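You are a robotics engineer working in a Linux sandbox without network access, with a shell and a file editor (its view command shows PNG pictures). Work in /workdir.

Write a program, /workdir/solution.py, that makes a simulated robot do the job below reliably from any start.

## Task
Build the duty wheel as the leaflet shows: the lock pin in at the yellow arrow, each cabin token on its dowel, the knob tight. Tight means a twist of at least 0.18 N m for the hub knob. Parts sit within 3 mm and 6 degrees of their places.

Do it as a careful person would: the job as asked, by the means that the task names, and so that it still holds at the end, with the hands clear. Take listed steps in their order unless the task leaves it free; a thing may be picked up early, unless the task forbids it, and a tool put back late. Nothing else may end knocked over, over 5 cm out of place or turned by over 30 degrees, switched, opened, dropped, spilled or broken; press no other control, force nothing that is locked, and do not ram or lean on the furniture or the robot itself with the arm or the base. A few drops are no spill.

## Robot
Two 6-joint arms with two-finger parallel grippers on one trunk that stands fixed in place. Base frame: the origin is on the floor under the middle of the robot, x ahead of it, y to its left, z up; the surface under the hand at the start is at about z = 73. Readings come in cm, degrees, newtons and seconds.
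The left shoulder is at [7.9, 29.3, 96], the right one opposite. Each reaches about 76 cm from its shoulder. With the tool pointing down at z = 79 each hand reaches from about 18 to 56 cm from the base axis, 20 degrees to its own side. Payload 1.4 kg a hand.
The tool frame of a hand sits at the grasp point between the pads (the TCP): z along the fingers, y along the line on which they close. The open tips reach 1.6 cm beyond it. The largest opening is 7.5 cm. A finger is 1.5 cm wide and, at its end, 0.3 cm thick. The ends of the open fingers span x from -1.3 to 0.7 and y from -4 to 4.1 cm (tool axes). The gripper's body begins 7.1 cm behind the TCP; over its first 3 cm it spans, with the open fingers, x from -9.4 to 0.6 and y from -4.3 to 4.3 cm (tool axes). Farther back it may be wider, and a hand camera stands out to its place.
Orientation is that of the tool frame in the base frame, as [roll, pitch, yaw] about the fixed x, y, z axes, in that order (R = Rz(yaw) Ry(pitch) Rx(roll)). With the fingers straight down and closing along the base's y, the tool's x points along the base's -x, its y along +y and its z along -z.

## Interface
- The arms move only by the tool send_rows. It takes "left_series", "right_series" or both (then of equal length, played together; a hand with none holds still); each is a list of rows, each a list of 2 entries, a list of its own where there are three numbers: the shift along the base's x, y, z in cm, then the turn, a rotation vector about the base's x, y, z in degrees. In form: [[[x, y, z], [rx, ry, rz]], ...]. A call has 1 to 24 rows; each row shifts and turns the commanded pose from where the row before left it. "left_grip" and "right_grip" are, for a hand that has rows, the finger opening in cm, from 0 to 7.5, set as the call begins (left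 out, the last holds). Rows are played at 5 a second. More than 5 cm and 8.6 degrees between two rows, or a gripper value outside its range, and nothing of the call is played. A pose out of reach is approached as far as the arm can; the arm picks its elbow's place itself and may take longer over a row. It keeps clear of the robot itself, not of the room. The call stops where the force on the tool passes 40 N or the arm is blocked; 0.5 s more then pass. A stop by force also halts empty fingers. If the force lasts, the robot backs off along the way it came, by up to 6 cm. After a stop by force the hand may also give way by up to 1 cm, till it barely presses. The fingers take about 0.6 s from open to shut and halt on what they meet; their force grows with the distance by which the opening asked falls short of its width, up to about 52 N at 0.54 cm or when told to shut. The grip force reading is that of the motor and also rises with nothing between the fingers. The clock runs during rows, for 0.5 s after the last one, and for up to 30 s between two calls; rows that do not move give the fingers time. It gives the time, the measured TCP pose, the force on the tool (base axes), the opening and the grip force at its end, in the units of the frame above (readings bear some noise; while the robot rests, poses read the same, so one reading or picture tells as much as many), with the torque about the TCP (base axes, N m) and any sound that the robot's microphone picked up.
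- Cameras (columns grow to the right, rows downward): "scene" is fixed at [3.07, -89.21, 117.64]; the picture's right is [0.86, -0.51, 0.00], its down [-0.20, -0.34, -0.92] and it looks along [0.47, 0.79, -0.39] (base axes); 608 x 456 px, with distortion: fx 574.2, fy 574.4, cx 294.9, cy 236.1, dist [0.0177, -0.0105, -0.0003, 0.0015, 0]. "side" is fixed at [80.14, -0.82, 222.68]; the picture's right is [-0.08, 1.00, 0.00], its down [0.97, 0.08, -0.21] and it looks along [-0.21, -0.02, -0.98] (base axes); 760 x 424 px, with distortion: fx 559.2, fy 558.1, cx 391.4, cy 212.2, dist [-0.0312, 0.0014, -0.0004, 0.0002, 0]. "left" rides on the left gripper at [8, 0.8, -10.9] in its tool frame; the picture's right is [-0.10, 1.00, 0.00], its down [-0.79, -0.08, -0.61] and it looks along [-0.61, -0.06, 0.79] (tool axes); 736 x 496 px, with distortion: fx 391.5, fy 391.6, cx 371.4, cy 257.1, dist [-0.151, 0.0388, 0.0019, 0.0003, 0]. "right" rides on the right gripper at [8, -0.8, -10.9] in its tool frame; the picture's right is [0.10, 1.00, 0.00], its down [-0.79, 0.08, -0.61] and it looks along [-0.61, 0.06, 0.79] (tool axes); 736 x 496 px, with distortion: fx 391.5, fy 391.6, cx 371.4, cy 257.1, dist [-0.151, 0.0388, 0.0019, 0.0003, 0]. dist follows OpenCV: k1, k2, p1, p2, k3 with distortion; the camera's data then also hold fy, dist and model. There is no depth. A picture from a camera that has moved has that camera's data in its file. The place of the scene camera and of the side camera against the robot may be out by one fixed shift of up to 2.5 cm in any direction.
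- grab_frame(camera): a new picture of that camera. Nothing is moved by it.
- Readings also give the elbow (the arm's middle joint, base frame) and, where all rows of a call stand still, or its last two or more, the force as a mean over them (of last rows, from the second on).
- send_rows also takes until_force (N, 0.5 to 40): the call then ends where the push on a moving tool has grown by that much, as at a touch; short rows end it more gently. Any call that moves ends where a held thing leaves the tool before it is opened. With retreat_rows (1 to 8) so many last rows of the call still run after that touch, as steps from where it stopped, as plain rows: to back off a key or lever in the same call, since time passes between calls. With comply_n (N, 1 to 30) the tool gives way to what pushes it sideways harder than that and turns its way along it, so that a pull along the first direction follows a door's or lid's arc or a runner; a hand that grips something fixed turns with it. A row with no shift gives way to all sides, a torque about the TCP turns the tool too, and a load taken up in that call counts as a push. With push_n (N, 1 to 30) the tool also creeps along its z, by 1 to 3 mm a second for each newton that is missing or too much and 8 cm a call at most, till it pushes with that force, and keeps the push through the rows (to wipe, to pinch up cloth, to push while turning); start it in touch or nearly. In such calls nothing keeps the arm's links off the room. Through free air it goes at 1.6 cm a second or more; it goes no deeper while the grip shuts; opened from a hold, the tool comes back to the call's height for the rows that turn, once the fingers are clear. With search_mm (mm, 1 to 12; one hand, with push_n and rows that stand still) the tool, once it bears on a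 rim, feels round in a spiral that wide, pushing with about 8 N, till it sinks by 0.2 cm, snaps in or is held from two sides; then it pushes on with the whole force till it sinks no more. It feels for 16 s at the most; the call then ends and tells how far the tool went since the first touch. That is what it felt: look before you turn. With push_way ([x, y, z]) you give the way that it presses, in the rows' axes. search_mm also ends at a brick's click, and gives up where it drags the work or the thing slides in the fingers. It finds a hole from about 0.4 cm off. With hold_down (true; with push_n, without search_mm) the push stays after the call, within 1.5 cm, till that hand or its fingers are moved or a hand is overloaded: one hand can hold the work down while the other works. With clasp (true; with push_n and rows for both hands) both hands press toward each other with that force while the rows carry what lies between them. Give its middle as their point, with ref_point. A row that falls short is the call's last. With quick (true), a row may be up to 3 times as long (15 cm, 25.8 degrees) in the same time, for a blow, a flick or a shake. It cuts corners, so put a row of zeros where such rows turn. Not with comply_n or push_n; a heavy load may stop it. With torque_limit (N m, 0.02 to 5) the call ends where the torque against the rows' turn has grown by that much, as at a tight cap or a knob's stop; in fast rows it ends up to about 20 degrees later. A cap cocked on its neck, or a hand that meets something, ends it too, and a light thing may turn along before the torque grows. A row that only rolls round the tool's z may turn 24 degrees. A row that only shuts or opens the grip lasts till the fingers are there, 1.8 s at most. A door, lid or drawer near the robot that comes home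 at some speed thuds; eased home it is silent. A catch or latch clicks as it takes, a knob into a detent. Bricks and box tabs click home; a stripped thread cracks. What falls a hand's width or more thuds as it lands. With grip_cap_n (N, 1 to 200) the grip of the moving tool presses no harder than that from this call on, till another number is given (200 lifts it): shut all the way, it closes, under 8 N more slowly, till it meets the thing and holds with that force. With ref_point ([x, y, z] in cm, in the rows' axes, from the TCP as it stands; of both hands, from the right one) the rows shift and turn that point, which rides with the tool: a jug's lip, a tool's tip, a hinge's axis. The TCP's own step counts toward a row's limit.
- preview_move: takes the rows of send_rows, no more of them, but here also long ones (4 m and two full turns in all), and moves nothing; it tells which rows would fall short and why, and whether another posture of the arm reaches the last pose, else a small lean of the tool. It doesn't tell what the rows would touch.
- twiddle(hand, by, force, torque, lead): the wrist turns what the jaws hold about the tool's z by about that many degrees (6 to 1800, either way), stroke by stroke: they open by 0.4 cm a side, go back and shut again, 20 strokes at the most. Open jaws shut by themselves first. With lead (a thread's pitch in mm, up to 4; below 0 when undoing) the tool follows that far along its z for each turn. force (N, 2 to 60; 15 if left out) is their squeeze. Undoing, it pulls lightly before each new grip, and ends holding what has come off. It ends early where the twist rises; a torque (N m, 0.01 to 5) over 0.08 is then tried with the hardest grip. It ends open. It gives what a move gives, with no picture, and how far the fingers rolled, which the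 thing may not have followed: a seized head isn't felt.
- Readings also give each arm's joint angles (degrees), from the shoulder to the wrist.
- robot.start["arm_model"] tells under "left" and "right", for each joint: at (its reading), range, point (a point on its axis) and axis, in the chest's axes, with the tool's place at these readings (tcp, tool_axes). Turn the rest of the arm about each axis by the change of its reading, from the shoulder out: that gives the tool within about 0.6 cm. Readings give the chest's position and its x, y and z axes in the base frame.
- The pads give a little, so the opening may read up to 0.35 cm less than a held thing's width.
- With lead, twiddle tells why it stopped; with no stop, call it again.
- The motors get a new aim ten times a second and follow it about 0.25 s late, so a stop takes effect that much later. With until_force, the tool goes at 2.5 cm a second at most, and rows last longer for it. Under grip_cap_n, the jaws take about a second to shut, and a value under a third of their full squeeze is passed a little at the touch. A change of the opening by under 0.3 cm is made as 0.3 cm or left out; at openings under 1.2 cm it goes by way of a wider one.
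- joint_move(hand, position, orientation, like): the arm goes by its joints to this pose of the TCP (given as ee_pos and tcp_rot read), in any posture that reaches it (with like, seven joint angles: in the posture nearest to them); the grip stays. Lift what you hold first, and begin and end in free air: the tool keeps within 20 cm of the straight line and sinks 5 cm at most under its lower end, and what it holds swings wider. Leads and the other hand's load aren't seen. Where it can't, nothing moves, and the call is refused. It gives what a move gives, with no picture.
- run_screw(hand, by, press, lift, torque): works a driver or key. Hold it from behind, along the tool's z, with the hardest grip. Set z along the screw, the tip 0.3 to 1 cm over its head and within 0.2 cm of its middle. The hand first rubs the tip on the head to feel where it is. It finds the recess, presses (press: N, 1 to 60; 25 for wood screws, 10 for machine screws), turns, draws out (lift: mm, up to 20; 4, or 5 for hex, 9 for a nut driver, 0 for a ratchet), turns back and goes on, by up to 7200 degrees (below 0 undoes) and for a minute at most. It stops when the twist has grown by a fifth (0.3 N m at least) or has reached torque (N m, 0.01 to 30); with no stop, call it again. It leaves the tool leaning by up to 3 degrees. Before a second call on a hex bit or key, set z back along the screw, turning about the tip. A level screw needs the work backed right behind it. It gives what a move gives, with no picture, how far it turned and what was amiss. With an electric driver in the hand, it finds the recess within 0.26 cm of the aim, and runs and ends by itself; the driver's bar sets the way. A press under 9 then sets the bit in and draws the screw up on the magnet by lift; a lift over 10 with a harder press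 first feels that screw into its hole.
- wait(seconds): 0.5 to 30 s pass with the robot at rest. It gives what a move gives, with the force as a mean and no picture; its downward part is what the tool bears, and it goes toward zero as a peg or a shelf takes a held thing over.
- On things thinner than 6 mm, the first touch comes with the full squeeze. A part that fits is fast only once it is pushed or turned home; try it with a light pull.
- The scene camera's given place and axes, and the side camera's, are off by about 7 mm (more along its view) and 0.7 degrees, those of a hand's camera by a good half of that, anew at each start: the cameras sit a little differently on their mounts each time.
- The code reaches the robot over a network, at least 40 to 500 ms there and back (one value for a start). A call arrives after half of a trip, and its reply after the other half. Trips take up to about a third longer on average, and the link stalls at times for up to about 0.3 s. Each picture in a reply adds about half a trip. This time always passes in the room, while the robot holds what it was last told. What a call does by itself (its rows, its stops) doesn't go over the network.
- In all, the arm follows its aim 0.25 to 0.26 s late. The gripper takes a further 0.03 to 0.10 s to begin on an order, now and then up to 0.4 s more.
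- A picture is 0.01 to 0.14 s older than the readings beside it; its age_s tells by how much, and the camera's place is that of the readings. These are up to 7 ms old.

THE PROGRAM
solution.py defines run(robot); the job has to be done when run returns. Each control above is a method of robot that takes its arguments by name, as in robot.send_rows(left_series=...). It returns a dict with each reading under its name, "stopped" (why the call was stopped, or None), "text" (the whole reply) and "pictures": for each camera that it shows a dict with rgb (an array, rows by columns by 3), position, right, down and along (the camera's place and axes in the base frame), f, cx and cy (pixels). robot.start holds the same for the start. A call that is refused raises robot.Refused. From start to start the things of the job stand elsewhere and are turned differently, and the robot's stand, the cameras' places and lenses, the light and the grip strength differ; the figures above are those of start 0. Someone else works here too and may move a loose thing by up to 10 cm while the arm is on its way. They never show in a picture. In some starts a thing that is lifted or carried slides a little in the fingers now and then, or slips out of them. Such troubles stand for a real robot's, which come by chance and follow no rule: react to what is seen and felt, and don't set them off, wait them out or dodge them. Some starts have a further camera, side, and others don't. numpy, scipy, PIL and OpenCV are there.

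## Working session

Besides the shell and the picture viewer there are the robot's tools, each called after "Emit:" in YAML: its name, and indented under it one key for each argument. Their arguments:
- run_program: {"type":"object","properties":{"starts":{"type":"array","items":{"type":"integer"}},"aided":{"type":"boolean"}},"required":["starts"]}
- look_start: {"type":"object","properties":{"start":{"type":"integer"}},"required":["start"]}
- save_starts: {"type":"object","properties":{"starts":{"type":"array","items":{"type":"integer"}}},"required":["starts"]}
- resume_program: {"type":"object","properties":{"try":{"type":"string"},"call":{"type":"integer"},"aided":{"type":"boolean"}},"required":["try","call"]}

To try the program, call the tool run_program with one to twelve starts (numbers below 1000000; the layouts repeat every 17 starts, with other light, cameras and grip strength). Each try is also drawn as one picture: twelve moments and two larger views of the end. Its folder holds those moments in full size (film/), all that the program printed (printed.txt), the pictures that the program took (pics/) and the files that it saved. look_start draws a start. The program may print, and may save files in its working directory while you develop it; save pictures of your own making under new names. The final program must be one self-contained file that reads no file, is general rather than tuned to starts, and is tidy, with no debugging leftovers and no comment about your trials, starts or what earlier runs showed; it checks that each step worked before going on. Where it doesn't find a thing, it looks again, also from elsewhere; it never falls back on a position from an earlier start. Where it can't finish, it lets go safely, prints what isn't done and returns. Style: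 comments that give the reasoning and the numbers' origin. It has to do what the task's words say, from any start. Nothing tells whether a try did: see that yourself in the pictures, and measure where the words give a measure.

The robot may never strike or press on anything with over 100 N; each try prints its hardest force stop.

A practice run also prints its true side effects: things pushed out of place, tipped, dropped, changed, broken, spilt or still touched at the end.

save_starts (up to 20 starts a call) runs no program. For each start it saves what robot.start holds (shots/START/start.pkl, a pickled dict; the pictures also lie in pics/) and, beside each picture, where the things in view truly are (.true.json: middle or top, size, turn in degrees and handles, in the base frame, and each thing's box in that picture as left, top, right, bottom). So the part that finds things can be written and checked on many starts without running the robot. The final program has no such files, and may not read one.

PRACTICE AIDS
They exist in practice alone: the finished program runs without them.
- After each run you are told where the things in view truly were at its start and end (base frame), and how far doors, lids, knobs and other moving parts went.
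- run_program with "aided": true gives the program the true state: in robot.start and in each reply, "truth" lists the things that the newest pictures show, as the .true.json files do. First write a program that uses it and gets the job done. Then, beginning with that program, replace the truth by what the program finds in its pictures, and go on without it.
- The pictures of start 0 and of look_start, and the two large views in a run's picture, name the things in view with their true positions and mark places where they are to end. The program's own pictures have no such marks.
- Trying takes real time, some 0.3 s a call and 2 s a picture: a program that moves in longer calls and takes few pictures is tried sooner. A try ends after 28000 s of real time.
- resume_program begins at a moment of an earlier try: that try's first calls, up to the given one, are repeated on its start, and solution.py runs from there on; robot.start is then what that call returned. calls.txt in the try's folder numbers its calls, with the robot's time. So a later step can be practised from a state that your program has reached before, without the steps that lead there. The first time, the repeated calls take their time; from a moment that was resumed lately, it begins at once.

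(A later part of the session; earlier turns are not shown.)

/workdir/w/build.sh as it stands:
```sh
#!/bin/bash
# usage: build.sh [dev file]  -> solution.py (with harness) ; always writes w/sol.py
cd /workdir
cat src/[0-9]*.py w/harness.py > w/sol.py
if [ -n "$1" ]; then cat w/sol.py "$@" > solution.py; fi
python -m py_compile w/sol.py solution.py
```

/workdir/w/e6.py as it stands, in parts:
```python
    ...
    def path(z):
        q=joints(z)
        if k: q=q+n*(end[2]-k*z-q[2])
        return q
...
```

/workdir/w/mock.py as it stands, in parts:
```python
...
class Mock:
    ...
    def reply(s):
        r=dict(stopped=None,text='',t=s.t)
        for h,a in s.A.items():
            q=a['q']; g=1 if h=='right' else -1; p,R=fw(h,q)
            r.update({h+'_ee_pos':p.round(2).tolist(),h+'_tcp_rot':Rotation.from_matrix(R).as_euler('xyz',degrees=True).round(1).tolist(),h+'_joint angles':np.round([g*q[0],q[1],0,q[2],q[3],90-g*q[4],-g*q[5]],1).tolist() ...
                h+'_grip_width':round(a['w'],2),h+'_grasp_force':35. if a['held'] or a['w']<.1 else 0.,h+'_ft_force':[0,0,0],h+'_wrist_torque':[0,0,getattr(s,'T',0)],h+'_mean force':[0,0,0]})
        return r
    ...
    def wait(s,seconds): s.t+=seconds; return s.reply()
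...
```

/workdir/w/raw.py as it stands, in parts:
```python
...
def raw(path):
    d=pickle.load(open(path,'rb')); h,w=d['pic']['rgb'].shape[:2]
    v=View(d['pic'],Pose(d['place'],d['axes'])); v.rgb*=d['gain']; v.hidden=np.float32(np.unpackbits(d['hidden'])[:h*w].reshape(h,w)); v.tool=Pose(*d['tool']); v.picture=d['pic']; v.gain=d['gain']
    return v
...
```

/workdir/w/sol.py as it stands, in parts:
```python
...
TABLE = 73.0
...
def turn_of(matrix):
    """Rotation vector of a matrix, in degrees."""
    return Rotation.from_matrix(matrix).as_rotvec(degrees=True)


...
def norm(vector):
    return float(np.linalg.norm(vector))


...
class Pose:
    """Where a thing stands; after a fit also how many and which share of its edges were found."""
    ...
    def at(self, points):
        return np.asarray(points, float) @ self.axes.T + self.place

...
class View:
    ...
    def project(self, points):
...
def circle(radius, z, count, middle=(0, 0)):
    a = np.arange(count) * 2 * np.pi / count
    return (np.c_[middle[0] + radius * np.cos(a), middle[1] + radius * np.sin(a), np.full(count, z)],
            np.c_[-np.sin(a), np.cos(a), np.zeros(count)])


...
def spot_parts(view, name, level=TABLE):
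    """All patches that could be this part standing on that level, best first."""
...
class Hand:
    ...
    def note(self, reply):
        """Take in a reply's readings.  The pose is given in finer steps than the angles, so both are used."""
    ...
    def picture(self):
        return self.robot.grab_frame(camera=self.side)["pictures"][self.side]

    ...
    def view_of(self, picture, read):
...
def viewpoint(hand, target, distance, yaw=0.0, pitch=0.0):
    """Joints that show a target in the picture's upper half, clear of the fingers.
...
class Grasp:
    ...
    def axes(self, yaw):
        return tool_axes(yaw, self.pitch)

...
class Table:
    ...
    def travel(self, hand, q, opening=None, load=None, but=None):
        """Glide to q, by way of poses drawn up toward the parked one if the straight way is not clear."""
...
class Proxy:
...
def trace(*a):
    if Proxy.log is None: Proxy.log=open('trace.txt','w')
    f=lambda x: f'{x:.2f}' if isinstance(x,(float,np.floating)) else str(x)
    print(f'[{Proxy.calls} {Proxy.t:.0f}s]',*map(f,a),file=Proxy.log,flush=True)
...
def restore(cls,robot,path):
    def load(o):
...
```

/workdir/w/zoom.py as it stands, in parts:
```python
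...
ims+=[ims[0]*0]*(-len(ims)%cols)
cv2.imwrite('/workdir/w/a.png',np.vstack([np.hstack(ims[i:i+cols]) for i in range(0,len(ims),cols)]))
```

```bash
cd /workdir && ls runs/031_start66/ | head -50; grep -n "" runs/031_start66/trace.txt | sed -n 1,140p | cut -c1-220
```

```text
calls.txt
dbg
film
film.png
pics
printed.txt
solution.py
state_find_parts1.pkl
state_look_over1.pkl
state_put_blue1.pkl
state_put_collar1.pkl
state_put_disc1.pkl
state_put_green1.pkl
state_put_knob1.pkl
state_put_orange1.pkl
state_put_orange2.pkl
state_put_pin1.pkl
state_put_purple1.pkl
state_put_red1.pkl
state_put_spacer1.pkl
state_put_yellow1.pkl
state_put_yellow2.pkl
state_put_yellow3.pkl
state_put_yellow4.pkl
state_put_yellow5.pkl
state_put_yellow6.pkl
state_put_yellow7.pkl
state_tighten_knob1.pkl
state_turn_arrow1.pkl
trace.txt
1:[0 0s] CHECKPOINT find_parts1
2:[50 84s] calibration [3, 3] [0.07 0.06 0.09 0.1  0.04 0.14] [ 0.32 -0.18 -0.86 -5.73  1.82  0.7 ] [-0.71 -0.74  0.74  1.71  0.38  0.09]
3:[50 84s] calibration [6, 10] [0.08 0.1  0.11 0.31 0.11 0.18] [-0.03  0.04  0.15 -6.63  1.82  1.03] [-0.39 -0.97  0.57  2.37  0.81 -0.18]
4:[50 84s] calibration [6, 10] [0.08 0.1  0.11 0.31 0.11 0.18] [-0.03  0.04  0.15 -6.63  1.81  1.03] [-0.4  -0.97  0.57  2.37  0.81 -0.18]
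5:[50 84s] CHECKPOINT put_spacer1
6:[50 84s] ===== spacer 1.58 right 0 65.18 72.94 None
7:[52 89s] far [24.07  6.63 73.32] 0.94
8:[54 94s] near [23.88  6.69 73.39] 0.87 miss [-0.18  0.23 -0.13] J3 83
9:[56 98s] near [23.85  6.68 73.39] 0.81 miss [-0.    0.15  0.06] J3 82
10:[57 101s] grip 4.83 50.50
11:[60 108s]   held [ 0.   -0.   -0.03] up [-1.34 -1.93] 0.95 109
12:[60 108s]   at [-0.06 -0.48  7.9 ] lean 1.36 wheel [ 51.15 -11.09  74.3 ] 0.79 0.97 189 F [-5.9, -1.8, -0.9] J3 40
13:[62 112s]   held [ 0.   -0.   -0.03] up [-1.34 -1.93] 0.99 114
14:[62 112s]   at [-0.16 -0.51  5.69] lean 0.71 wheel [ 51.17 -10.79  74.31] 0.95 0.96 180 F [-4.9, -3.4, -0.9] J3 44
15:[64 118s]   held [ 0.   -0.   -0.03] up [-1.34 -1.93] 0.86 99
16:[64 118s]   at [ 0.27 -0.1   5.67] lean 0.43 wheel [ 51.15 -10.77  74.31] 0.92 0.97 187 F [-5.2, -2.8, -0.3] J3 43
17:[66 152s]   held [ 0.   -0.   -0.03] up [-1.34 -1.93] 0.97 112
18:[66 152s]   at [-0.13  0.25  5.67] lean 0.17 wheel [ 51.07 -11.1   74.42] 0.73 0.97 174 F [-4.5, -2.6, 0.5] J3 44
19:[68 186s]   held [ 0.   -0.   -0.03] up [-1.34 -1.93] 1.00 115
20:[68 186s]   at [ 0.03 -0.24  5.77] lean 0.12 wheel [ 51.17 -10.76  74.31] 0.92 0.98 187 F [-5.6, -2.1, -0.5] J3 44
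21:[70 191s]   held [ 0.   -0.   -0.03] up [-1.34 -1.93] 0.96 110
22:[70 191s]   at [ 0.19 -0.01  4.41] lean 0.21 wheel [ 51.19 -10.75  74.27] 0.98 0.98 182 F [-1.4, -0.7, 0.9] J3 45
23:[72 194s]   held [ 0.   -0.   -0.03] up [-1.34 -1.93] 0.93 107
24:[72 194s]   at [-0.02 -0.07  3.16] lean 0.16 wheel [ 51.27 -10.91  74.41] 0.68 0.95 164 F [2.0, 1.8, -0.5] J3 47
25:[74 197s]   held [ 0.   -0.   -0.03] up [-1.34 -1.93] 0.87 100
26:[74 197s]   at [-0.01 -0.01 -0.07] lean 0.54 wheel [ 51.12 -10.81  74.27] 0.39 0.98 123 F [1.2, 0.1, 4.7] J3 51
27:[78 204s] done spacer [ 0.03 -0.04 -0.03] -0.03 0.97 0.97
28:[78 204s] CHECKPOINT put_disc1
29:[78 204s] ===== disc 1.39 right 0 -60.76 93.34 None
30:[84 220s] far [ 42.4  -43.09  72.93] 0.99
31:[86 224s] near [ 42.42 -42.77  72.73] 0.96 miss [-0.42  0.16 -0.34] J3 94
32:[88 228s] near [ 42.4  -42.77  72.71] 0.97 miss [-0.03 -0.04 -0.03] J3 96
33:[89 231s] grip 3.12 49.80
34:[93 242s]   held [ 0.03 -0.04  0.  ] up [ 0.58 -0.57] 0.97 259
35:[93 242s]   at [-0.51  0.14  6.6 ] lean 0.46 wheel [ 51.06 -10.7   74.27] 1.02 0.97 191 F [-4.5, -2.2, -2.3] J3 48
36:[95 246s]   held [ 0.03 -0.03 -0.  ] up [ 0.58 -0.57] 0.94 250
37:[95 246s]   at [-0.15 -0.03  4.29] lean 0.58 wheel [ 51.06 -10.7   74.27] 1.02 0.97 191 F [0.5, 0.0, -0.7] J3 50
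38:[97 251s]   held [ 0.03 -0.04  0.  ] up [ 0.57 -0.58] 0.94 250
39:[97 251s]   at [-0.16 -0.11  4.24] lean 0.61 wheel [ 51.06 -10.7   74.27] 1.02 0.97 191 F [1.1, 1.1, -0.5] J3 50
40:[99 256s]   held [ 0.03 -0.03  0.  ] up [ 0.56 -0.58] 0.95 254
41:[99 256s]   at [-0.11 -0.06  4.84] lean 0.19 wheel [ 51.06 -10.7   74.27] 1.02 0.97 191 F [1.2, 0.7, -0.8] J3 50
42:[101 260s]   held [ 0.03 -0.03  0.  ] up [ 0.56 -0.58] 0.95 254
43:[101 260s]   at [0.14 0.11 3.47] lean 0.63 wheel [ 51.06 -10.7   74.27] 1.02 0.97 191 F [0.4, 0.5, -0.5] J3 53
44:[103 264s]   held [ 0.03 -0.03  0.  ] up [ 0.56 -0.56] 0.92 244
45:[103 264s]   at [ 0.09 -0.02  3.14] lean 0.48 wheel [ 51.06 -10.7   74.27] 1.02 0.97 191 F [0.0, -0.2, 0.9] J3 53
46:[105 266s]   held [ 0.03 -0.03  0.  ] up [ 0.55 -0.57] 0.94 249
47:[105 266s]   at [ 0.09 -0.12  2.65] lean 0.45 wheel [ 51.06 -10.7   74.27] 1.02 0.97 191 F [-0.1, -0.1, -0.8] J3 54
48:[107 270s]   held [ 0.03 -0.03  0.  ] up [ 0.53 -0.54] 0.88 234
49:[107 270s]   at [ 0.03 -0.07  0.27] lean 0.20 wheel [ 51.06 -10.7   74.27] 1.02 0.97 191 F [-1.0, -0.8, 0.0] J3 56
50:[111 276s] disc [-0.04 -0.03  0.9 ] -50.48 0.12 0.98 245 1.00 130
51:[111 276s] CHECKPOINT turn_arrow1
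52:[113 282s] disc [-0.05 -0.02  0.92] -50.43 0.09 0.98 264 1.00 181
53:[116 293s] grip 3.12 18.30
54:[117 297s] turned 50.43 50.05
55:[122 305s] disc [0.05 0.02 0.92] 0.57 0.09 0.98 229 1.00 119
56:[122 305s] CHECKPOINT put_pin1
57:[122 305s] ===== pin 1.57 right 47 12.73 18.91 None
58:[124 309s] far [ 70.44 -16.02  72.99] 0.97
59:[126 314s] near [ 70.34 -15.46  72.62] 1.00 miss [-0.08  0.56 -0.97] J3 60
60:[128 319s] near [ 70.34 -15.43  72.59] 0.98 miss [-0.    0.07 -0.23] J3 61
61:[130 324s] near [ 70.48 -15.42  72.67] 0.96 miss [ 0.02  0.05 -0.15] J3 61
62:[131 326s] grip 1.62 49.90
63:[134 332s]   held [0.07 0.04 0.13] up [-0.26  0.14] 1.00 46
64:[134 332s]   at [ 0.57 -0.21  5.31] lean 0.19 wheel [ 50.95 -11.23  74.53] 0.53 0.96 98 F [4.0, 0.7, -1.1] J3 94
65:[136 337s]   held [0.07 0.04 0.13] up [-0.26  0.14] 1.00 46
66:[136 337s]   at [ 0.18 -0.07  3.37] lean 0.30 wheel [ 50.88 -11.14  74.28] 0.57 0.87 183 F [-0.1, -0.2, 1.2] J3 96
67:[138 342s]   held [0.07 0.04 0.13] up [-0.26  0.14] 1.00 46
68:[138 342s]   at [0.21 0.03 1.72] lean 0.36 wheel [ 50.85 -11.12  74.25] 0.68 0.84 211 F [0.0, -0.4, 1.9] J3 98
69:[140 345s]   held [0.07 0.04 0.13] up [-0.26  0.14] 1.00 7
70:[140 345s]   at [ 0.21  0.06 -0.09] lean 0.78 wheel [ 50.89 -11.17  74.24] 0.84 0.79 226 F [0.2, -0.3, 2.1] J3 99
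71:[144 352s] done pin [ 0.02  0.   -0.09] -0.99 1.00 1.00
72:[144 352s] CHECKPOINT put_blue1
73:[144 352s] ===== blue 0.80 right 15 58.56 16.94 None
74:[146 359s] far [31.29 10.03 73.3 ] 1.00
75:[148 363s] near [31.17  9.98 73.41] 1.00 miss [-0.27  0.06  0.05] J3 83
76:[150 367s] near [31.17 10.   73.41] 0.99 miss [ 0.1  -0.04  0.16] J3 83
77:[151 370s] grip 4.02 50.00
78:[154 377s]   held [-0.18  0.01 -0.16] up [-1.01  0.02] 0.99 90
79:[154 377s]   at [-0.38 -0.13  3.61] lean 0.67 wheel [ 51.17 -11.23  74.35] 0.41 0.91 204 F [-4.2, -0.8, 0.1] J3 56
80:[156 382s]   held [-0.18  0.01 -0.16] up [-1.01  0.02] 1.00 91
81:[156 382s]   at [ 0.1  -0.16  1.75] lean 0.29 wheel [ 51.07 -11.07  74.29] 0.42 0.92 200 F [0.4, 0.1, 1.1] J3 58
82:[158 386s]   held [-0.18  0.01 -0.16] up [-1.01  0.02] 1.00 91
83:[158 386s]   at [-0.02 -0.03 -0.01] lean 0.32 wheel [ 51.07 -11.06  74.32] 0.96 0.90 202 F [0.0, -0.2, 1.3] J3 59
84:[162 394s] done blue [-0.01  0.02 -0.03] 1.67 1.00 1.00
85:[162 394s] CHECKPOINT put_yellow1
86:[162 394s] ===== yellow 2.51 left 50 -31.61 -35.02 None
87:[165 402s] far [62.54 11.66 72.33] 1.00
88:[167 407s] TROUBLE the yellow is not where it was
89:[169 412s] CHECKPOINT put_yellow2
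90:[171 415s] ===== yellow 2.46 left 50 -16.71 -35.02 None
91:[173 419s] far [62.63 12.07 72.37] 0.98
92:[175 423s] near [62.65 12.09 72.32] 0.62 miss [ 0.1   0.13 -0.15] J3 79
93:[177 428s] TROUBLE the yellow is not where it was
94:[179 433s] CHECKPOINT put_yellow3
95:[181 436s] ===== yellow 3.64 left 50 -46.69 -35.02 None
96:[183 441s] TROUBLE the yellow is not where it was
97:[185 446s] CHECKPOINT put_yellow4
98:[187 449s] ===== yellow 4.46 left 50 -16.72 -35.02 None
99:[189 453s] far [62.54 12.15 72.3 ] 0.98
100:[191 458s] near [62.67 12.07 72.27] 0.35 miss [ 0.11 -0.11 -0.27] J3 80
101:[193 463s] TROUBLE the yellow is not where it was
102:[195 468s] CHECKPOINT put_yellow5
103:[199 474s] moved knob [56.73 21.98 72.94] [64.39 20.88 73.68]
104:[203 481s] moved knob [64.39 20.88 73.68] [57.7  22.24 72.98]
105:[203 481s] ===== yellow 2.02 left 40 -16.74 -61.14 [ 28. -15.  73.]
106:[205 493s] TROUBLE the yellow is not where it was
107:[207 498s] CHECKPOINT put_yellow6
108:[209 500s] ===== yellow 2.93 left 40 -16.72 -61.14 [ 28. -15.  73.]
109:[211 512s] far [62.81 12.06 72.36] 0.95
110:[213 517s] near [62.88 12.03 72.36] 0.98 miss [0.14 0.05 0.07] J3 61
111:[215 521s] near [62.86 12.02 72.32] 0.96 miss [-0.12 -0.14 -0.23] J3 61
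112:[217 526s] near [62.81 12.03 72.34] 0.92 miss [-0.06  0.14  0.03] J3 61
113:[218 528s] grip 4.08 49.70
114:[221 534s]   held [ 0.03  0.01 -0.12] up [0.26 0.89] 0.99 89
115:[227 549s] CHECKPOINT put_yellow7
116:[227 549s] ===== yellow 0.33 right 0 35.09 15.42 None
117:[230 559s] far [ 28.29 -14.55  72.83] 0.97
118:[232 564s] near [ 28.25 -14.4   72.76] 0.99 miss [0.34 0.14 0.31] J3 127
119:[234 568s] near [ 28.21 -14.44  72.8 ] 0.98 miss [-0.12  0.02 -0.06] J3 126
120:[235 571s] grip 4.05 50.30
121:[238 577s]   held [ 0.14  0.   -0.02] up [-0.92 -0.31] 1.00 98
122:[238 577s]   at [-0.21 -0.07  4.15] lean 0.30 wheel [ 51.15 -11.42  74.24] 0.47 0.95 247 F [-6.1, -0.6, 0.8] J3 53
123:[240 581s]   held [ 0.14  0.   -0.02] up [-0.92 -0.31] 1.00 98
124:[240 581s]   at [ 0.1  -0.32  2.23] lean 0.44 wheel [ 51.23 -11.01  74.25] 0.56 0.94 251 F [-0.1, 0.1, 0.6] J3 54
125:[242 586s]   held [ 0.14  0.   -0.02] up [-0.92 -0.31] 1.00 98
126:[242 586s]   at [-0.16 -0.09  1.14] lean 0.25 wheel [ 51.23 -11.04  74.3 ] 0.47 0.95 257 F [0.7, -0.2, 0.5] J3 55
127:[244 590s]   held [ 0.14  0.   -0.02] up [-0.92 -0.31] 1.00 98
128:[244 590s]   at [ 0.2  -0.03  1.95] lean 0.53 wheel [ 51.23 -11.04  74.26] 0.50 0.96 255 F [-0.3, -0.3, 0.8] J3 53
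129:[246 596s]   held [ 0.14  0.   -0.02] up [-0.92 -0.31] 1.00 98
130:[246 596s]   at [-0.08  0.01  1.47] lean 0.37 wheel [ 51.23 -11.06  74.27] 0.52 0.93 256 F [0.3, -0.5, 1.5] J3 53
131:[248 600s]   held [ 0.14  0.   -0.02] up [-0.92 -0.31] 1.00 98
132:[248 600s]   at [-0.01  0.05 -0.06] lean 0.41 wheel [ 51.26 -11.05  74.3 ] 0.63 0.92 218 F [0.2, -0.5, 0.6] J3 54
133:[252 607s] done yellow [-0.03  0.03 -0.1 ] 1.60 1.00 1.00
134:[252 607s] CHECKPOINT put_red1
135:[252 607s] ===== red 1.59 left 35 -8.25 -46.32 None
136:[255 617s] far [36.21 24.62 72.7 ] 1.00
137:[257 621s] near [36.23 24.75 72.66] 1.00 miss [0.47 0.08 0.24] J3 148
138:[259 626s] near [36.19 24.77 72.58] 0.98 miss [-0.08 -0.05 -0.02] J3 147
139:[260 628s] grip 4.05 49.60
140:[263 636s]   held [ 0.09  0.03 -0.13] up [-0.62  0.9 ] 0.70 65
```

```bash
cd /workdir && cat w/raw.py; cat > /tmp/q1.py <<'E'
import sys; sys.path.insert(0,'/workdir/w')
from raw import *
for n in (165,171,181,183,187,197,199,201,203,205,209):
    try: v=raw(f'/workdir/runs/031_start66/dbg/{n:04d}.pkl')
    except Exception as e: print(n,e); continue
    print(n,'cam',v.place,'look',v.axes[:,2], 'age',v.picture.get('age_s') if hasattr(v,'picture') else None)
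    for name in ('yellow','knob','orange'):
        for p in spot_parts(v,name)[:2]:
            d=p.place-v.place
            print('    ',name,p.place,'%.2f'%p.score,'elev %.0f'%np.degrees(np.arcsin(-d[2]/norm(d))),'dist %.0f'%norm(d))
E
python /tmp/q1.py; sed -n 175,212p runs/031_start66/calls.txt | cut -c1-160
```

```text
import sys,pickle; sys.path.insert(0,'/workdir/w')
from sol import *
def raw(path):
    d=pickle.load(open(path,'rb')); h,w=d['pic']['rgb'].shape[:2]
    v=View(d['pic'],Pose(d['place'],d['axes'])); v.rgb*=d['gain']; v.hidden=np.float32(np.unpackbits(d['hidden'])[:h*w].reshape(h,w)); v.tool=Pose(*d['tool']); v.picture=d['pic']; v.gain=d['gain']
    return v
def crop(v,centre,half,scale,sets=(),gamma=.7):
    c=np.int32(v.project(centre)); x0,y0=max(c[0]-half,0),max(c[1]-half,0)
    im=np.uint8(255*((v.picture['rgb']*v.gain).clip(0,255)/255)**gamma)[y0:y0+2*half,x0:x0+2*half,::-1]
    im=cv2.copyMakeBorder(im,0,2*half-im.shape[0],0,2*half-im.shape[1],cv2.BORDER_CONSTANT)
    im=cv2.resize(im,None,fx=scale,fy=scale,interpolation=cv2.INTER_CUBIC)
    for pts,col in zip(sets,[(0,255,0),(0,0,255),(255,0,255),(255,255,0)]*5):
        for p in (v.project(pts)-[x0,y0]+.5)*scale-.5: cv2.circle(im,(int(round(p[0])),int(round(p[1]))),1,col,-1)
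    return im
165 cam [49.97 20.43 82.  ] look [ 0.82 -0.57 -0.04] age 0.021
     yellow [62.5  11.68 72.35] 1.00 elev 32 dist 18
     knob [56.32 -4.26 72.63] 0.14 elev 20 dist 27
     knob [56.36  3.7  72.81] 0.07 elev 27 dist 20
171 cam [ 42.8   18.22 100.46] look [ 0.82 -0.3  -0.5 ] age 0.024
     yellow [63.15 11.9  72.81] 1.00 elev 52 dist 35
     yellow [ 65.52 -12.48  73.01] 0.06 elev 36 dist 47
     knob [54.28 -3.44 73.01] 0.07 elev 48 dist 37
     knob [56.07  4.39 72.99] 0.01 elev 55 dist 33
     orange [56.   15.15 72.99] 0.11 elev 64 dist 31
181 cam [43.32 17.76 98.52] look [ 0.78 -0.29 -0.55] age 0.045
     yellow [60.46 12.72 72.15] 1.00 elev 56 dist 32
     knob [52.54 -0.79 73.07] 0.03 elev 51 dist 33
     knob [53.86  5.67 72.99] 0.01 elev 58 dist 30
     orange [54.15 15.68 72.95] 0.04 elev 67 dist 28
183 cam [50.4  23.94 82.04] look [ 0.65 -0.76 -0.03] age 0.026
     yellow [72.28  6.05 72.74] 0.39 elev 18 dist 30
     knob [64.01 20.51 73.48] 0.24 elev 31 dist 16
     orange [59.11 13.13 73.65] 0.32 elev 31 dist 16
187 cam [40.42 18.68 99.78] look [ 0.79 -0.29 -0.53] age 0.025
     yellow [62.95 11.94 72.84] 1.00 elev 49 dist 36
     knob [56.99 22.2  72.85] 0.95 elev 58 dist 32
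     knob [53.12  3.84 72.96] 0.08 elev 54 dist 33
     orange [54.97 15.43 72.83] 0.94 elev 61 dist 31
197 cam [43.43 17.79 97.56] look [ 0.77 -0.3  -0.56] age 0.033
     yellow [59.67 12.96 71.82] 0.97 elev 57 dist 31
     knob [51.41 -0.22 72.92] 0.04 elev 51 dist 32
     knob [53.1   6.36 72.99] 0.01 elev 59 dist 29
     orange [54.15 15.62 73.  ] 0.02 elev 66 dist 27
199 cam [ 37.55  17.84 101.79] look [ 0.77 -0.32 -0.55] age 0.03
     yellow [74.31  8.49 73.06] 0.53 elev 37 dist 48
     knob [64.39 20.88 73.68] 0.80 elev 46 dist 39
     knob [ 73.61 -52.13  73.01] 0.29 elev 20 dist 84
     orange [63.57 13.1  72.9 ] 0.58 elev 48 dist 39
201 cam [47.14 18.36 96.27] look [ 0.89 -0.29 -0.36] age 0.027
     yellow [61.91 12.64 73.  ] 0.01 elev 56 dist 28
     knob [57.13 -3.   72.97] 0.10 elev 45 dist 33
     knob [60.01  5.51 72.99] 0.01 elev 52 dist 30
203 cam [40.3  -3.07 93.55] look [ 0.83  0.47 -0.3 ] age 0.028
     yellow [63.65 11.71 72.96] 0.98 elev 37 dist 34
     knob [57.7  22.24 72.98] 0.87 elev 34 dist 37
     orange [55.61 15.29 72.98] 1.00 elev 41 dist 32
205 cam [50.74 16.28 87.46] look [ 0.93 -0.33 -0.15] age 0.044
     knob [59.45 -5.79 73.05] 0.09 elev 31 dist 28
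     knob [62.19  4.15 73.  ] 0.02 elev 41 dist 22
209 cam [41.55 18.46 97.71] look [ 0.84 -0.31 -0.45] age 0.036
     yellow [62.61 12.04 72.77] 1.00 elev 49 dist 33
     knob [56.53 22.29 72.91] 0.61 elev 58 dist 29
     knob [53.65 -2.43 72.92] 0.06 elev 46 dist 35
     orange [54.64 15.54 72.77] 0.66 elev 62 dist 28
175 423.8 s grab_frame
176 427.8 s send_rows
177 428.2 s grab_frame
178 430.1 s send_rows
179 433.1 s send_rows
180 436.3 s send_rows
181 436.8 s grab_frame
182 440.8 s send_rows
183 441.2 s grab_frame
184 443.3 s send_rows
185 445.8 s send_rows
186 449.0 s send_rows
187 449.4 s grab_frame
188 453.3 s send_rows
189 454.2 s grab_frame
190 458.4 s send_rows
191 458.8 s grab_frame
192 462.9 s send_rows
193 463.3 s grab_frame
194 465.3 s send_rows
195 467.8 s send_rows
196 470.8 s send_rows
197 471.2 s grab_frame
198 473.6 s send_rows
199 474.1 s grab_frame
200 476.9 s send_rows
201 477.2 s grab_frame
202 480.9 s send_rows
203 481.3 s grab_frame
204 492.9 s send_rows
205 493.3 s grab_frame
206 495.3 s send_rows
207 497.8 s send_rows
208 500.1 s send_rows
209 500.5 s grab_frame
210 511.8 s send_rows
211 512.8 s grab_frame
212 516.8 s send_rows
```

```bash
cd /workdir && cat > /tmp/q2.py <<'E'
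import sys,glob; sys.path.insert(0,'/workdir/w')
from raw import *
for n in (165,171,181,183,187,197,199,201,203,205,209):
    d=pickle.load(open(f'/workdir/runs/031_start66/dbg/{n:04d}.pkl','rb')); p=d['pic']
    u,_,vt=np.linalg.svd(np.c_[p['right'],p['down'],p['along']]); A=u@vt
    print(n,'given',np.array(p['position']),'mine',d['place'],'diff',d['place']-p['position'],'rot',turn_of(A.T@d['axes']),p['age_s'],[k for k in p if k!='rgb'] if n==165 else '')
E
python /tmp/q2.py; ls runs/031_start66/pics | head; cat runs/031_start66/pics/$(ls runs/031_start66/pics | grep json | head -1)
```

```text
165 given [51.66 20.92 82.06] mine [49.97 20.43 82.  ] diff [-1.69 -0.49 -0.06] rot [-4.09  2.8   2.4 ] 0.021 ['position', 'right', 'down', 'along', 'f', 'cx', 'cy', 'fy', 'dist', 'model', 'age_s']
171 given [ 44.15  19.03 101.31] mine [ 42.8   18.22 100.46] diff [-1.35 -0.81 -0.85] rot [-5.7   2.82  1.01] 0.024 
181 given [44.62 18.6  99.47] mine [43.32 17.76 98.52] diff [-1.3  -0.84 -0.95] rot [-6.12  2.87  1.02] 0.045 
183 given [51.5  24.34 81.54] mine [50.4  23.94 82.04] diff [-1.1 -0.4  0.5] rot [-3.81  2.78  4.27] 0.026 
187 given [ 41.8   19.45 100.67] mine [40.42 18.68 99.78] diff [-1.38 -0.77 -0.89] rot [-5.87  2.73  1.04] 0.025 
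197 given [44.9  18.57 98.87] mine [43.43 17.79 97.56] diff [-1.47 -0.78 -1.31] rot [-5.    2.76  1.01] 0.033 
199 given [ 38.79  18.74 102.52] mine [ 37.55  17.84 101.79] diff [-1.24 -0.9  -0.73] rot [-6.72  2.85  1.08] 0.03 
201 given [48.81 19.08 97.18] mine [47.14 18.36 96.27] diff [-1.67 -0.72 -0.91] rot [-4.01  2.82  0.83] 0.027 
203 given [41.12 -1.62 94.22] mine [40.3  -3.07 93.55] diff [-0.82 -1.45 -0.67] rot [-4.49  0.15 -4.55] 0.028 
205 given [52.25 17.05 87.75] mine [50.74 16.28 87.46] diff [-1.51 -0.77 -0.29] rot [-4.98  2.95  0.95] 0.044 
209 given [42.92 19.26 98.42] mine [41.55 18.46 97.71] diff [-1.37 -0.8  -0.71] rot [-5.63  2.82  1.02] 0.036 
000_left.json
000_left.png
000_right.json
000_right.png
000_scene.json
000_scene.png
000_side.json
000_side.png
001_scene.json
001_scene.png
{"position": [27.43, 17.51, 106.25], "right": [0.1075, 0.994, 0.0224], "down": [0.7973, -0.0997, 0.5952], "along": [0.5939, -0.0462, -0.8032], "f": 391.5, "cx": 371.4, "cy": 257.1, "fy": 391.6, "dist": [-0.151, 0.0388, 0.0019, 0.0003, 0], "model": "radial", "age_s": 0.036}
```

```bash
cd /workdir && cat > /tmp/q3.py <<'E'
import sys,glob; sys.path.insert(0,'/workdir/w')
from raw import *
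ims=[]
for n in (171,181,187,197,199,201,183,205,209):
    v=raw(f'/workdir/runs/031_start66/dbg/{n:04d}.pkl')
    im=np.ascontiguousarray(np.uint8(v.rgb.clip(0,255))[:,:,::-1])
    for p in ([62.8,12.05,73.75],[55.0,15.4,73.75],[56.7,22.1,74]):
        x,y=np.int32(v.project(np.array(p))); cv2.circle(im,(int(x),int(y)),8,(255,255,255),2)
    b=Pose([51.15,-11.1,74.4])
    for p in b.at(circle(10,1.7,60)[0]):
        x,y=np.int32(v.project(p)); cv2.circle(im,(int(x),int(y)),2,(0,0,255),-1)
    cv2.putText(im,str(n),(10,40),0,1.2,(255,255,255),2)
    ims.append(cv2.resize(im,None,fx=.7,fy=.7))
cv2.imwrite('/workdir/w/a.png',np.vstack([np.hstack(ims[i:i+3]) for i in (0,3,6)]))
E
python /tmp/q3.py
```

```text
(no output)
```

View /workdir/w/a.png

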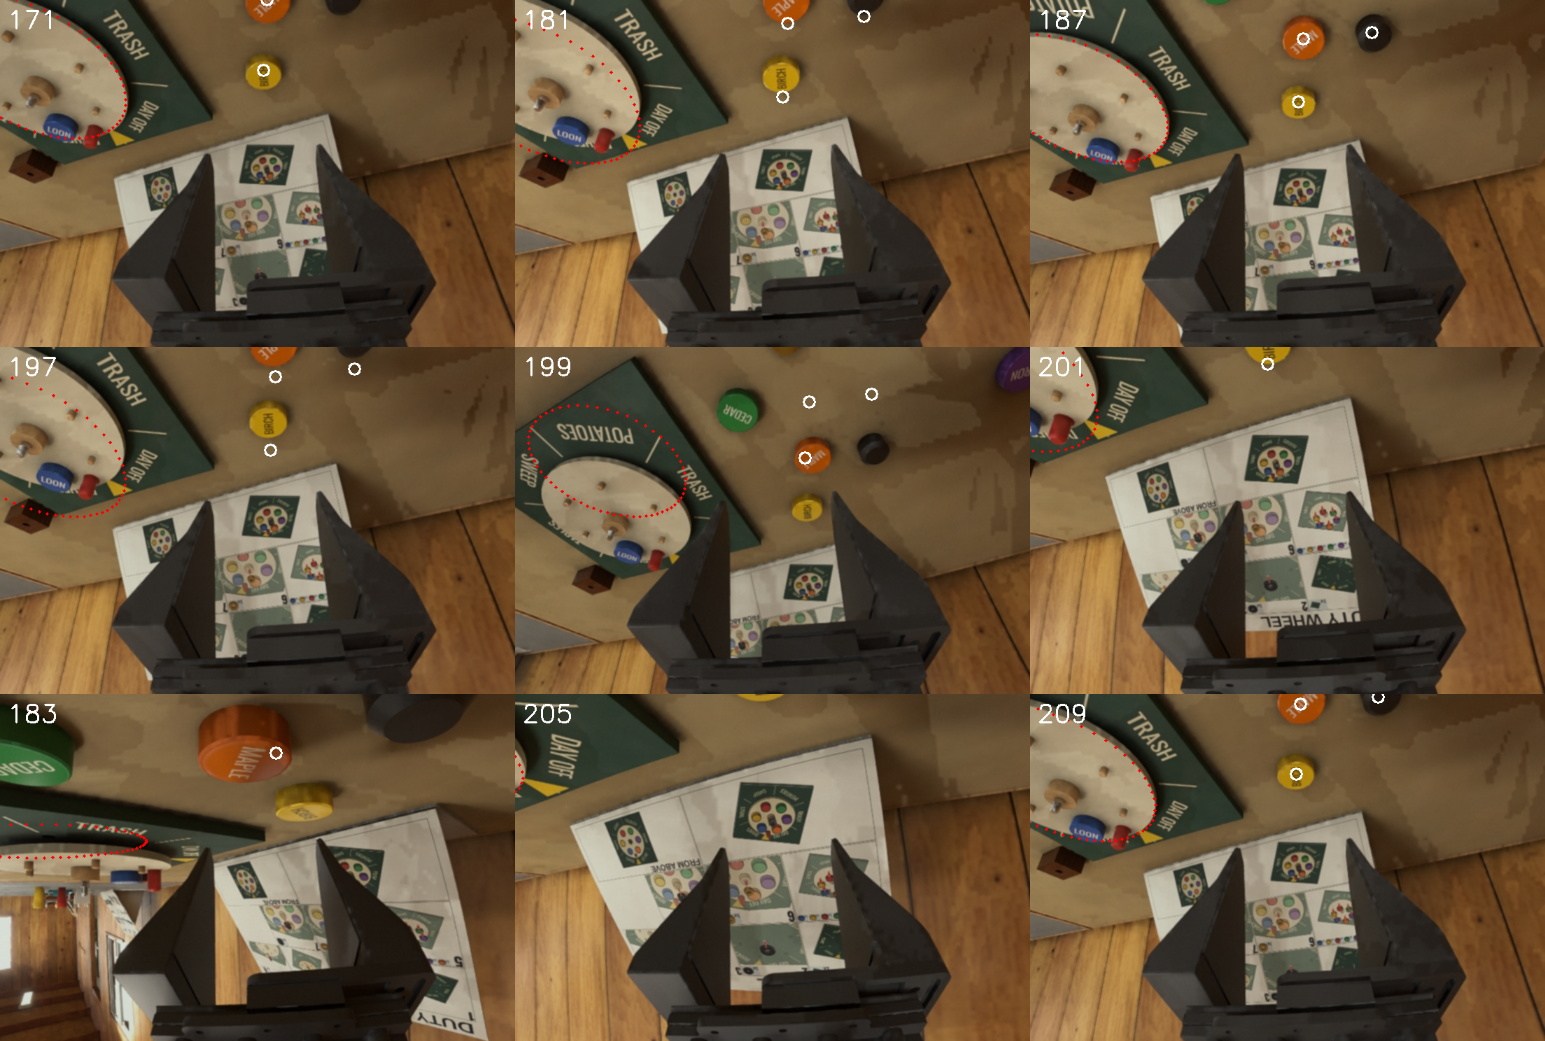

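```bash
cd /workdir && cat > w/e20.py <<'E'


@guarded
def run(robot):
    job=restore(Job,robot,'/workdir/runs/031_start66/state_put_yellow5.pkl')
    hand=job.hands[0]; near=job.near
    trace('near',near)
    for x in (0,-8,8,0):
        q=viewpoint(hand,[near[0]+x,near[1],TABLE],34,0)
        q0=hand.q.copy()
        job.travel(hand,q)
        trace('move',q0,'->',q,'got',hand.q,'t',hand.reply['t'], hand.reply['text'][:300].replace('\n',' | '))
        pics=[hand.picture() for _ in range(6)]
        r=robot.wait(seconds=1.0); old=hand.read.copy(); hand.note(r); trace('  after wait',hand.read-old)
        pics.append(hand.picture())
        for p in pics:
            v=hand.view_of(p,hand.read); f=spot_parts(v,'yellow')[:1]
            u,_,vt=np.linalg.svd(np.c_[p['right'],p['down'],p['along']])
            trace('   ',p['age_s'],turn_of((u@vt).T@v.axes),[(q.place,round(q.score,2)) for q in f])
E
bash w/build.sh w/e20.py
```

```text
(no output)
```

Emit:
resume_program:
  try: "031_start66"
  call: 195

```text
start 66: the program ran to its end; ended at 491 s after 36 calls; force stops 0; side effects: none; picture: runs/032_start66/film.png
truly, at the start (base frame, cm): duty board middle [51.0, -11.4, 76.2], turned -94.0 degrees; spacer ring middle [24.2, 5.9, 73.4], turned -4.0 degrees; brass collar middle [41.9, 17.4, 73.4], turned 107.0 degrees; dowel disc middle [42.3, -42.7, 74.2], turned 62.0 degrees; lock pin middle [70.3, -15.9, 75.7], turned 172.0 degrees; blue cabin token middle [31.5, 9.4, 73.7], turned 72.0 degrees; yellow cabin token middle [62.7, 11.9, 73.7], turned 162.0 degrees; red cabin token middle [36.5, 24.6, 73.7], turned 30.0 degrees; green cabin token middle [46.1, 10.4, 73.7], turned -144.0 degrees; purple cabin token middle [53.0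, 38.4, 73.7], turned -93.0 degrees; orange cabin token middle [54.7, 15.4, 73.7], turned -69.0 degrees; hub knob middle [56.7, 22.2, 74.1], turned 9.0 degrees; pin holder middle [62.5, -33.0, 74.6], turned -90.0 degrees
truly, at the end (base frame, cm): duty board middle [51.0, -11.4, 76.2], turned -94.0 degrees; spacer ring middle [51.0, -11.5, 74.9], turned 4.0 degrees; brass collar middle [41.9, 17.4, 73.4], turned 107.0 degrees; dowel disc middle [51.1, -11.5, 76.5], turned -93.0 degrees; lock pin middle [59.6, -11.9, 76.2], turned 179.0 degrees; blue cabin token middle [56.7, -15.1, 76.8], turned 31.0 degrees; yellow cabin token middle [62.7, 11.9, 73.7], turned 162.0 degrees; red cabin token middle [36.5, 24.6, 73.7], turned 30.0 degrees; green cabin token middle [46.1, 10.4, 73.7], turned -144.0 degrees; purple cabin token middle [53.0, 38.4, 73.7], turned -93.0 degrees; orange cabin token middle [54.7, 15.4, 73.7], turned -69.0 degrees; hub knob middle [56.7, 22.2, 74.1], turned 9.0 degrees; leaflet middle [83.2, -3.1, 86.3], turned -90.0 degrees; pin holder middle [62.5, -33.0, 74.6], turned -90.0 degrees
```

```bash
cd /workdir && cut -c1-520 runs/032_start66/trace.txt
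```

```text
[195 0s] near [62.95 11.94 72.84]
[196 471s] move [-16.49  56.07  79.5   -5.49  -0.71  -0.31] -> [-17.32  57.51  32.98  69.51   0.2    0.56] got [-17.35  60.78  31.16  68.85   0.09   0.79] t 470.70 t: 470.7 | left_ee_pos: [54.47, 14.38, 90.13] | left_tcp_rot: [-178.3, 13.6, 162.4] | left_ft_force: [3.8, -1.4, 0.5] | left_wrist_torque: [-0.05, -0.05, -0.04] | left_grip_width: 5.79 | left_grasp_force: 0.0 | left_joint angles: [17.3, 60.3, 0.0, 31.0, 75.1, 88.3, -0.2] | left_elbow: [29.8, 22.62, 109.11] | right_ee
[203 474s]   after wait [-0.06 -0.14  0.96  0.2   0.01  0.03]
[204 474s]     0.05 [-5.14  2.75  1.03] [(array([60.23, 12.76, 72.07]), 1.0)]
[204 474s]     0.02 [-5.19  2.74  1.04] [(array([62.03, 12.17, 72.51]), 0.99)]
[204 474s]     0.04 [-5.64  2.76  1.07] [(array([63.33, 11.76, 72.79]), 1.0)]
[204 474s]     0.02 [-5.7   2.77  1.07] [(array([63.5 , 11.69, 72.84]), 0.99)]
[204 474s]     0.04 [-5.7   2.77  1.07] [(array([63.5 , 11.69, 72.85]), 0.99)]
[204 474s]     0.02 [-5.71  2.77  1.07] [(array([63.51, 11.7 , 72.84]), 0.99)]
[204 474s]     0.03 [-5.73  2.78  1.06] [(array([63.54, 11.72, 72.83]), 0.99)]
[205 476s] move [-17.41  60.64  32.13  69.02   0.1    0.83] -> [-19.79  42.56  57.7   64.74   0.17   0.63] got [-19.9   40.58  60.17  61.31  -0.05   0.42] t 476.20 t: 476.2 | left_ee_pos: [48.13, 14.25, 93.3] | left_tcp_rot: [-178.3, 12.2, 159.5] | left_ft_force: [-1.6, 0.9, -1.7] | left_wrist_torque: [-0.04, -0.02, 0.01] | left_grip_width: 5.79 | left_grasp_force: 0.1 | left_joint angles: [19.9, 40.2, 0.0, 60.0, 67.6, 88.1, -0.6] | left_elbow: [23.9, 23.5, 116.2] | right_ee_po
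[212 479s]   after wait [-0.05  0.06 -0.46  0.68 -0.01 -0.03]
[213 479s]     0.03 [-6.32  2.84  1.14] [(array([75.3 ,  8.07, 73.07]), 0.47)]
[213 479s]     0.05 [-6.26  2.85  1.13] [(array([70.8 ,  9.26, 73.32]), 0.58)]
[213 479s]     0.03 [-6.33  2.86  1.13] [(array([68.3 , 10.11, 73.44]), 0.95)]
[213 479s]     0.05 [-6.32  2.86  1.13] [(array([66.3 , 10.76, 73.26]), 0.96)]
[213 479s]     0.04 [-6.31  2.86  1.13] [(array([64.2 , 11.44, 73.03]), 0.96)]
[213 479s]     0.03 [-5.84  2.83  1.08] [(array([62.83, 11.92, 72.84]), 1.0)]
[213 479s]     0.05 [-5.79  2.85  1.06] [(array([62.77, 11.95, 72.85]), 1.0)]
[214 482s] move [-19.94  40.63  59.72  61.98  -0.05   0.4 ] -> [-15.42  56.83  41.17  51.99   0.29   0.5 ] got [-15.25  57.88  37.18  53.02   0.01   1.04] t 481.90 t: 481.9 | left_ee_pos: [59.86, 14.8, 90.85] | left_tcp_rot: [-178.2, 26.6, 164.8] | left_ft_force: [-1.3, -0.5, 1.2] | left_wrist_torque: [-0.03, 0.09, -0.01] | left_grip_width: 5.79 | left_grasp_force: 0.0 | left_joint angles: [15.2, 57.4, 0.0, 37.0, 58.9, 88.2, 0.0] | left_elbow: [29.4, 23.61, 110.2] | right_ee_po
[221 485s]   after wait [ 0.02 -0.18  0.55 -0.53 -0.   -0.01]
[222 485s]     0.04 [-4.68  2.71  0.96] []
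[222 485s]     0.03 [-4.75  2.72  0.96] [(array([63.  , 12.3 , 72.99]), 0.12)]
[222 485s]     0.05 [-5.25  2.73  1.  ] [(array([63.02, 12.3 , 72.71]), 0.72)]
[222 485s]     0.04 [-5.26  2.73  0.99] [(array([63.03, 12.29, 72.71]), 0.75)]
[222 485s]     0.05 [-5.35  2.72  1.  ] [(array([63.12, 12.26, 72.72]), 0.85)]
[222 485s]     0.04 [-5.36  2.72  1.  ] [(array([63.12, 12.26, 72.72]), 0.85)]
[222 485s]     0.02 [-5.41  2.71  1.  ] [(array([63.16, 12.23, 72.76]), 0.87)]
[223 487s] move [-15.23  57.7   37.73  52.49   0.01   1.03] -> [-17.32  57.51  32.98  69.51   0.2    0.56] got [-17.4   57.78  29.64  70.02   0.02   0.38] t 487.40 t: 487.4 | left_ee_pos: [54.7, 14.27, 93.35] | left_tcp_rot: [-178.4, 17.0, 161.9] | left_ft_force: [4.4, -0.3, 0.6] | left_wrist_torque: [-0.07, -0.04, 0.04] | left_grip_width: 5.79 | left_grasp_force: 0.1 | left_joint angles: [17.4, 57.3, 0.0, 29.5, 76.2, 88.2, -0.6] | left_elbow: [29.1, 22.8, 110.31] | right_ee_po
[230 491s]   after wait [-0.02 -0.04  0.06  0.07 -0.01 -0.04]
[231 491s]     0.02 [-5.53  2.75  1.05] [(array([63.57, 11.76, 72.87]), 1.0)]
[231 491s]     0.04 [-5.55  2.75  1.04] [(array([63.58, 11.76, 72.87]), 1.0)]
[231 491s]     0.03 [-5.55  2.76  1.04] [(array([63.58, 11.77, 72.88]), 1.0)]
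[231 491s]     0.05 [-5.55  2.76  1.04] [(array([63.58, 11.77, 72.89]), 1.0)]
[231 491s]     0.03 [-5.55  2.76  1.04] [(array([63.58, 11.77, 72.89]), 1.0)]
[231 491s]     0.05 [-5.56  2.76  1.03] [(array([63.59, 11.76, 72.89]), 1.0)]
[231 491s]     0.03 [-5.58  2.78  1.02] [(array([63.6 , 11.77, 72.91]), 1.0)]
```

```bash
cd /workdir && ls runs/032_start66/pics | tr '\n' ' '; cat runs/032_start66/calls.txt | tail -38 | tr '\n' ';'
```

```text
234_left.json 234_left.png 235_left.json 235_left.png 236_left.json 236_left.png 237_left.json 237_left.png 238_left.json 238_left.png 239_left.json 239_left.png 241_left.json 241_left.png 243_left.json 243_left.png 244_left.json 244_left.png 245_left.json 245_left.png 246_left.json 246_left.png 247_left.json 247_left.png 249_left.json 249_left.png 251_left.json 251_left.png 253_left.json 253_left.png 254_left.json 254_left.png 255_left.json 255_left.png 256_left.json 256_left.png 257_left.json 257_left.png 258_left.json 258_left.png 260_left.json 260_left.png 262_left.json 262_left.png 263_left.json 263_left.png 264_left.json 264_left.png 265_left.json 265_left.png 266_left.json 266_left.png 267_left.json 267_left.png 269_left.json 269_left.png 194 465.3 s send_rows;195 467.8 s send_rows;196 470.7 s send_rows;197 470.9 s grab_frame;198 471.1 s grab_frame;199 471.4 s grab_frame;200 471.6 s grab_frame;201 471.9 s grab_frame;202 472.1 s grab_frame;203 473.9 s wait;204 474.1 s grab_frame;205 476.2 s send_rows;206 476.4 s grab_frame;207 476.6 s grab_frame;208 476.9 s grab_frame;209 477.1 s grab_frame;210 477.4 s grab_frame;211 477.6 s grab_frame;212 479.4 s wait;213 479.5 s grab_frame;214 481.9 s send_rows;215 482.1 s grab_frame;216 482.4 s grab_frame;217 482.6 s grab_frame;218 482.9 s grab_frame;219 483.1 s grab_frame;220 483.4 s grab_frame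;221 485.1 s wait;222 485.3 s grab_frame;223 487.4 s send_rows;224 487.6 s grab_frame;225 487.8 s grab_frame;226 488.1 s grab_frame;227 488.3 s grab_frame;228 488.6 s grab_frame;229 488.8 s grab_frame;230 490.6 s wait;231 490.8 s grab_frame;
```

```bash
cd /workdir && cat > /tmp/q4.py <<'E'
import sys,glob,json; sys.path.insert(0,'/workdir/w')
from raw import *
from PIL import Image
ims=[]
ns=(243,244,245,246,247,249,251)
for n in ns:
    j=json.load(open(f'/workdir/runs/032_start66/pics/{n}_left.json')); print(n,j['position'],j['along'],j['age_s'])
    im=cv2.imread(f'/workdir/runs/032_start66/pics/{n}_left.png'); cv2.putText(im,str(n),(10,40),0,1.2,(255,255,255),2)
    ims.append(cv2.resize(im,None,fx=.55,fy=.55))
ims.append(ims[-1]*0)
cv2.imwrite('/workdir/w/a.png',np.vstack([np.hstack(ims[i:i+4]) for i in (0,4)]))
E
python /tmp/q4.py
```

```text
243 [38.86, 18.82, 102.36] [0.6769, -0.3425, -0.6516] 0.034
244 [38.87, 18.82, 102.4] [0.6774, -0.343, -0.6509] 0.051
245 [38.85, 18.82, 102.39] [0.6766, -0.3428, -0.6517] 0.034
246 [38.85, 18.82, 102.4] [0.6767, -0.3428, -0.6516] 0.051
247 [38.85, 18.82, 102.4] [0.6768, -0.3429, -0.6515] 0.044
249 [38.96, 18.76, 102.51] [0.6818, -0.3447, -0.6452] 0.028
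251 [38.97, 18.75, 102.52] [0.6822, -0.3452, -0.6446] 0.048
```

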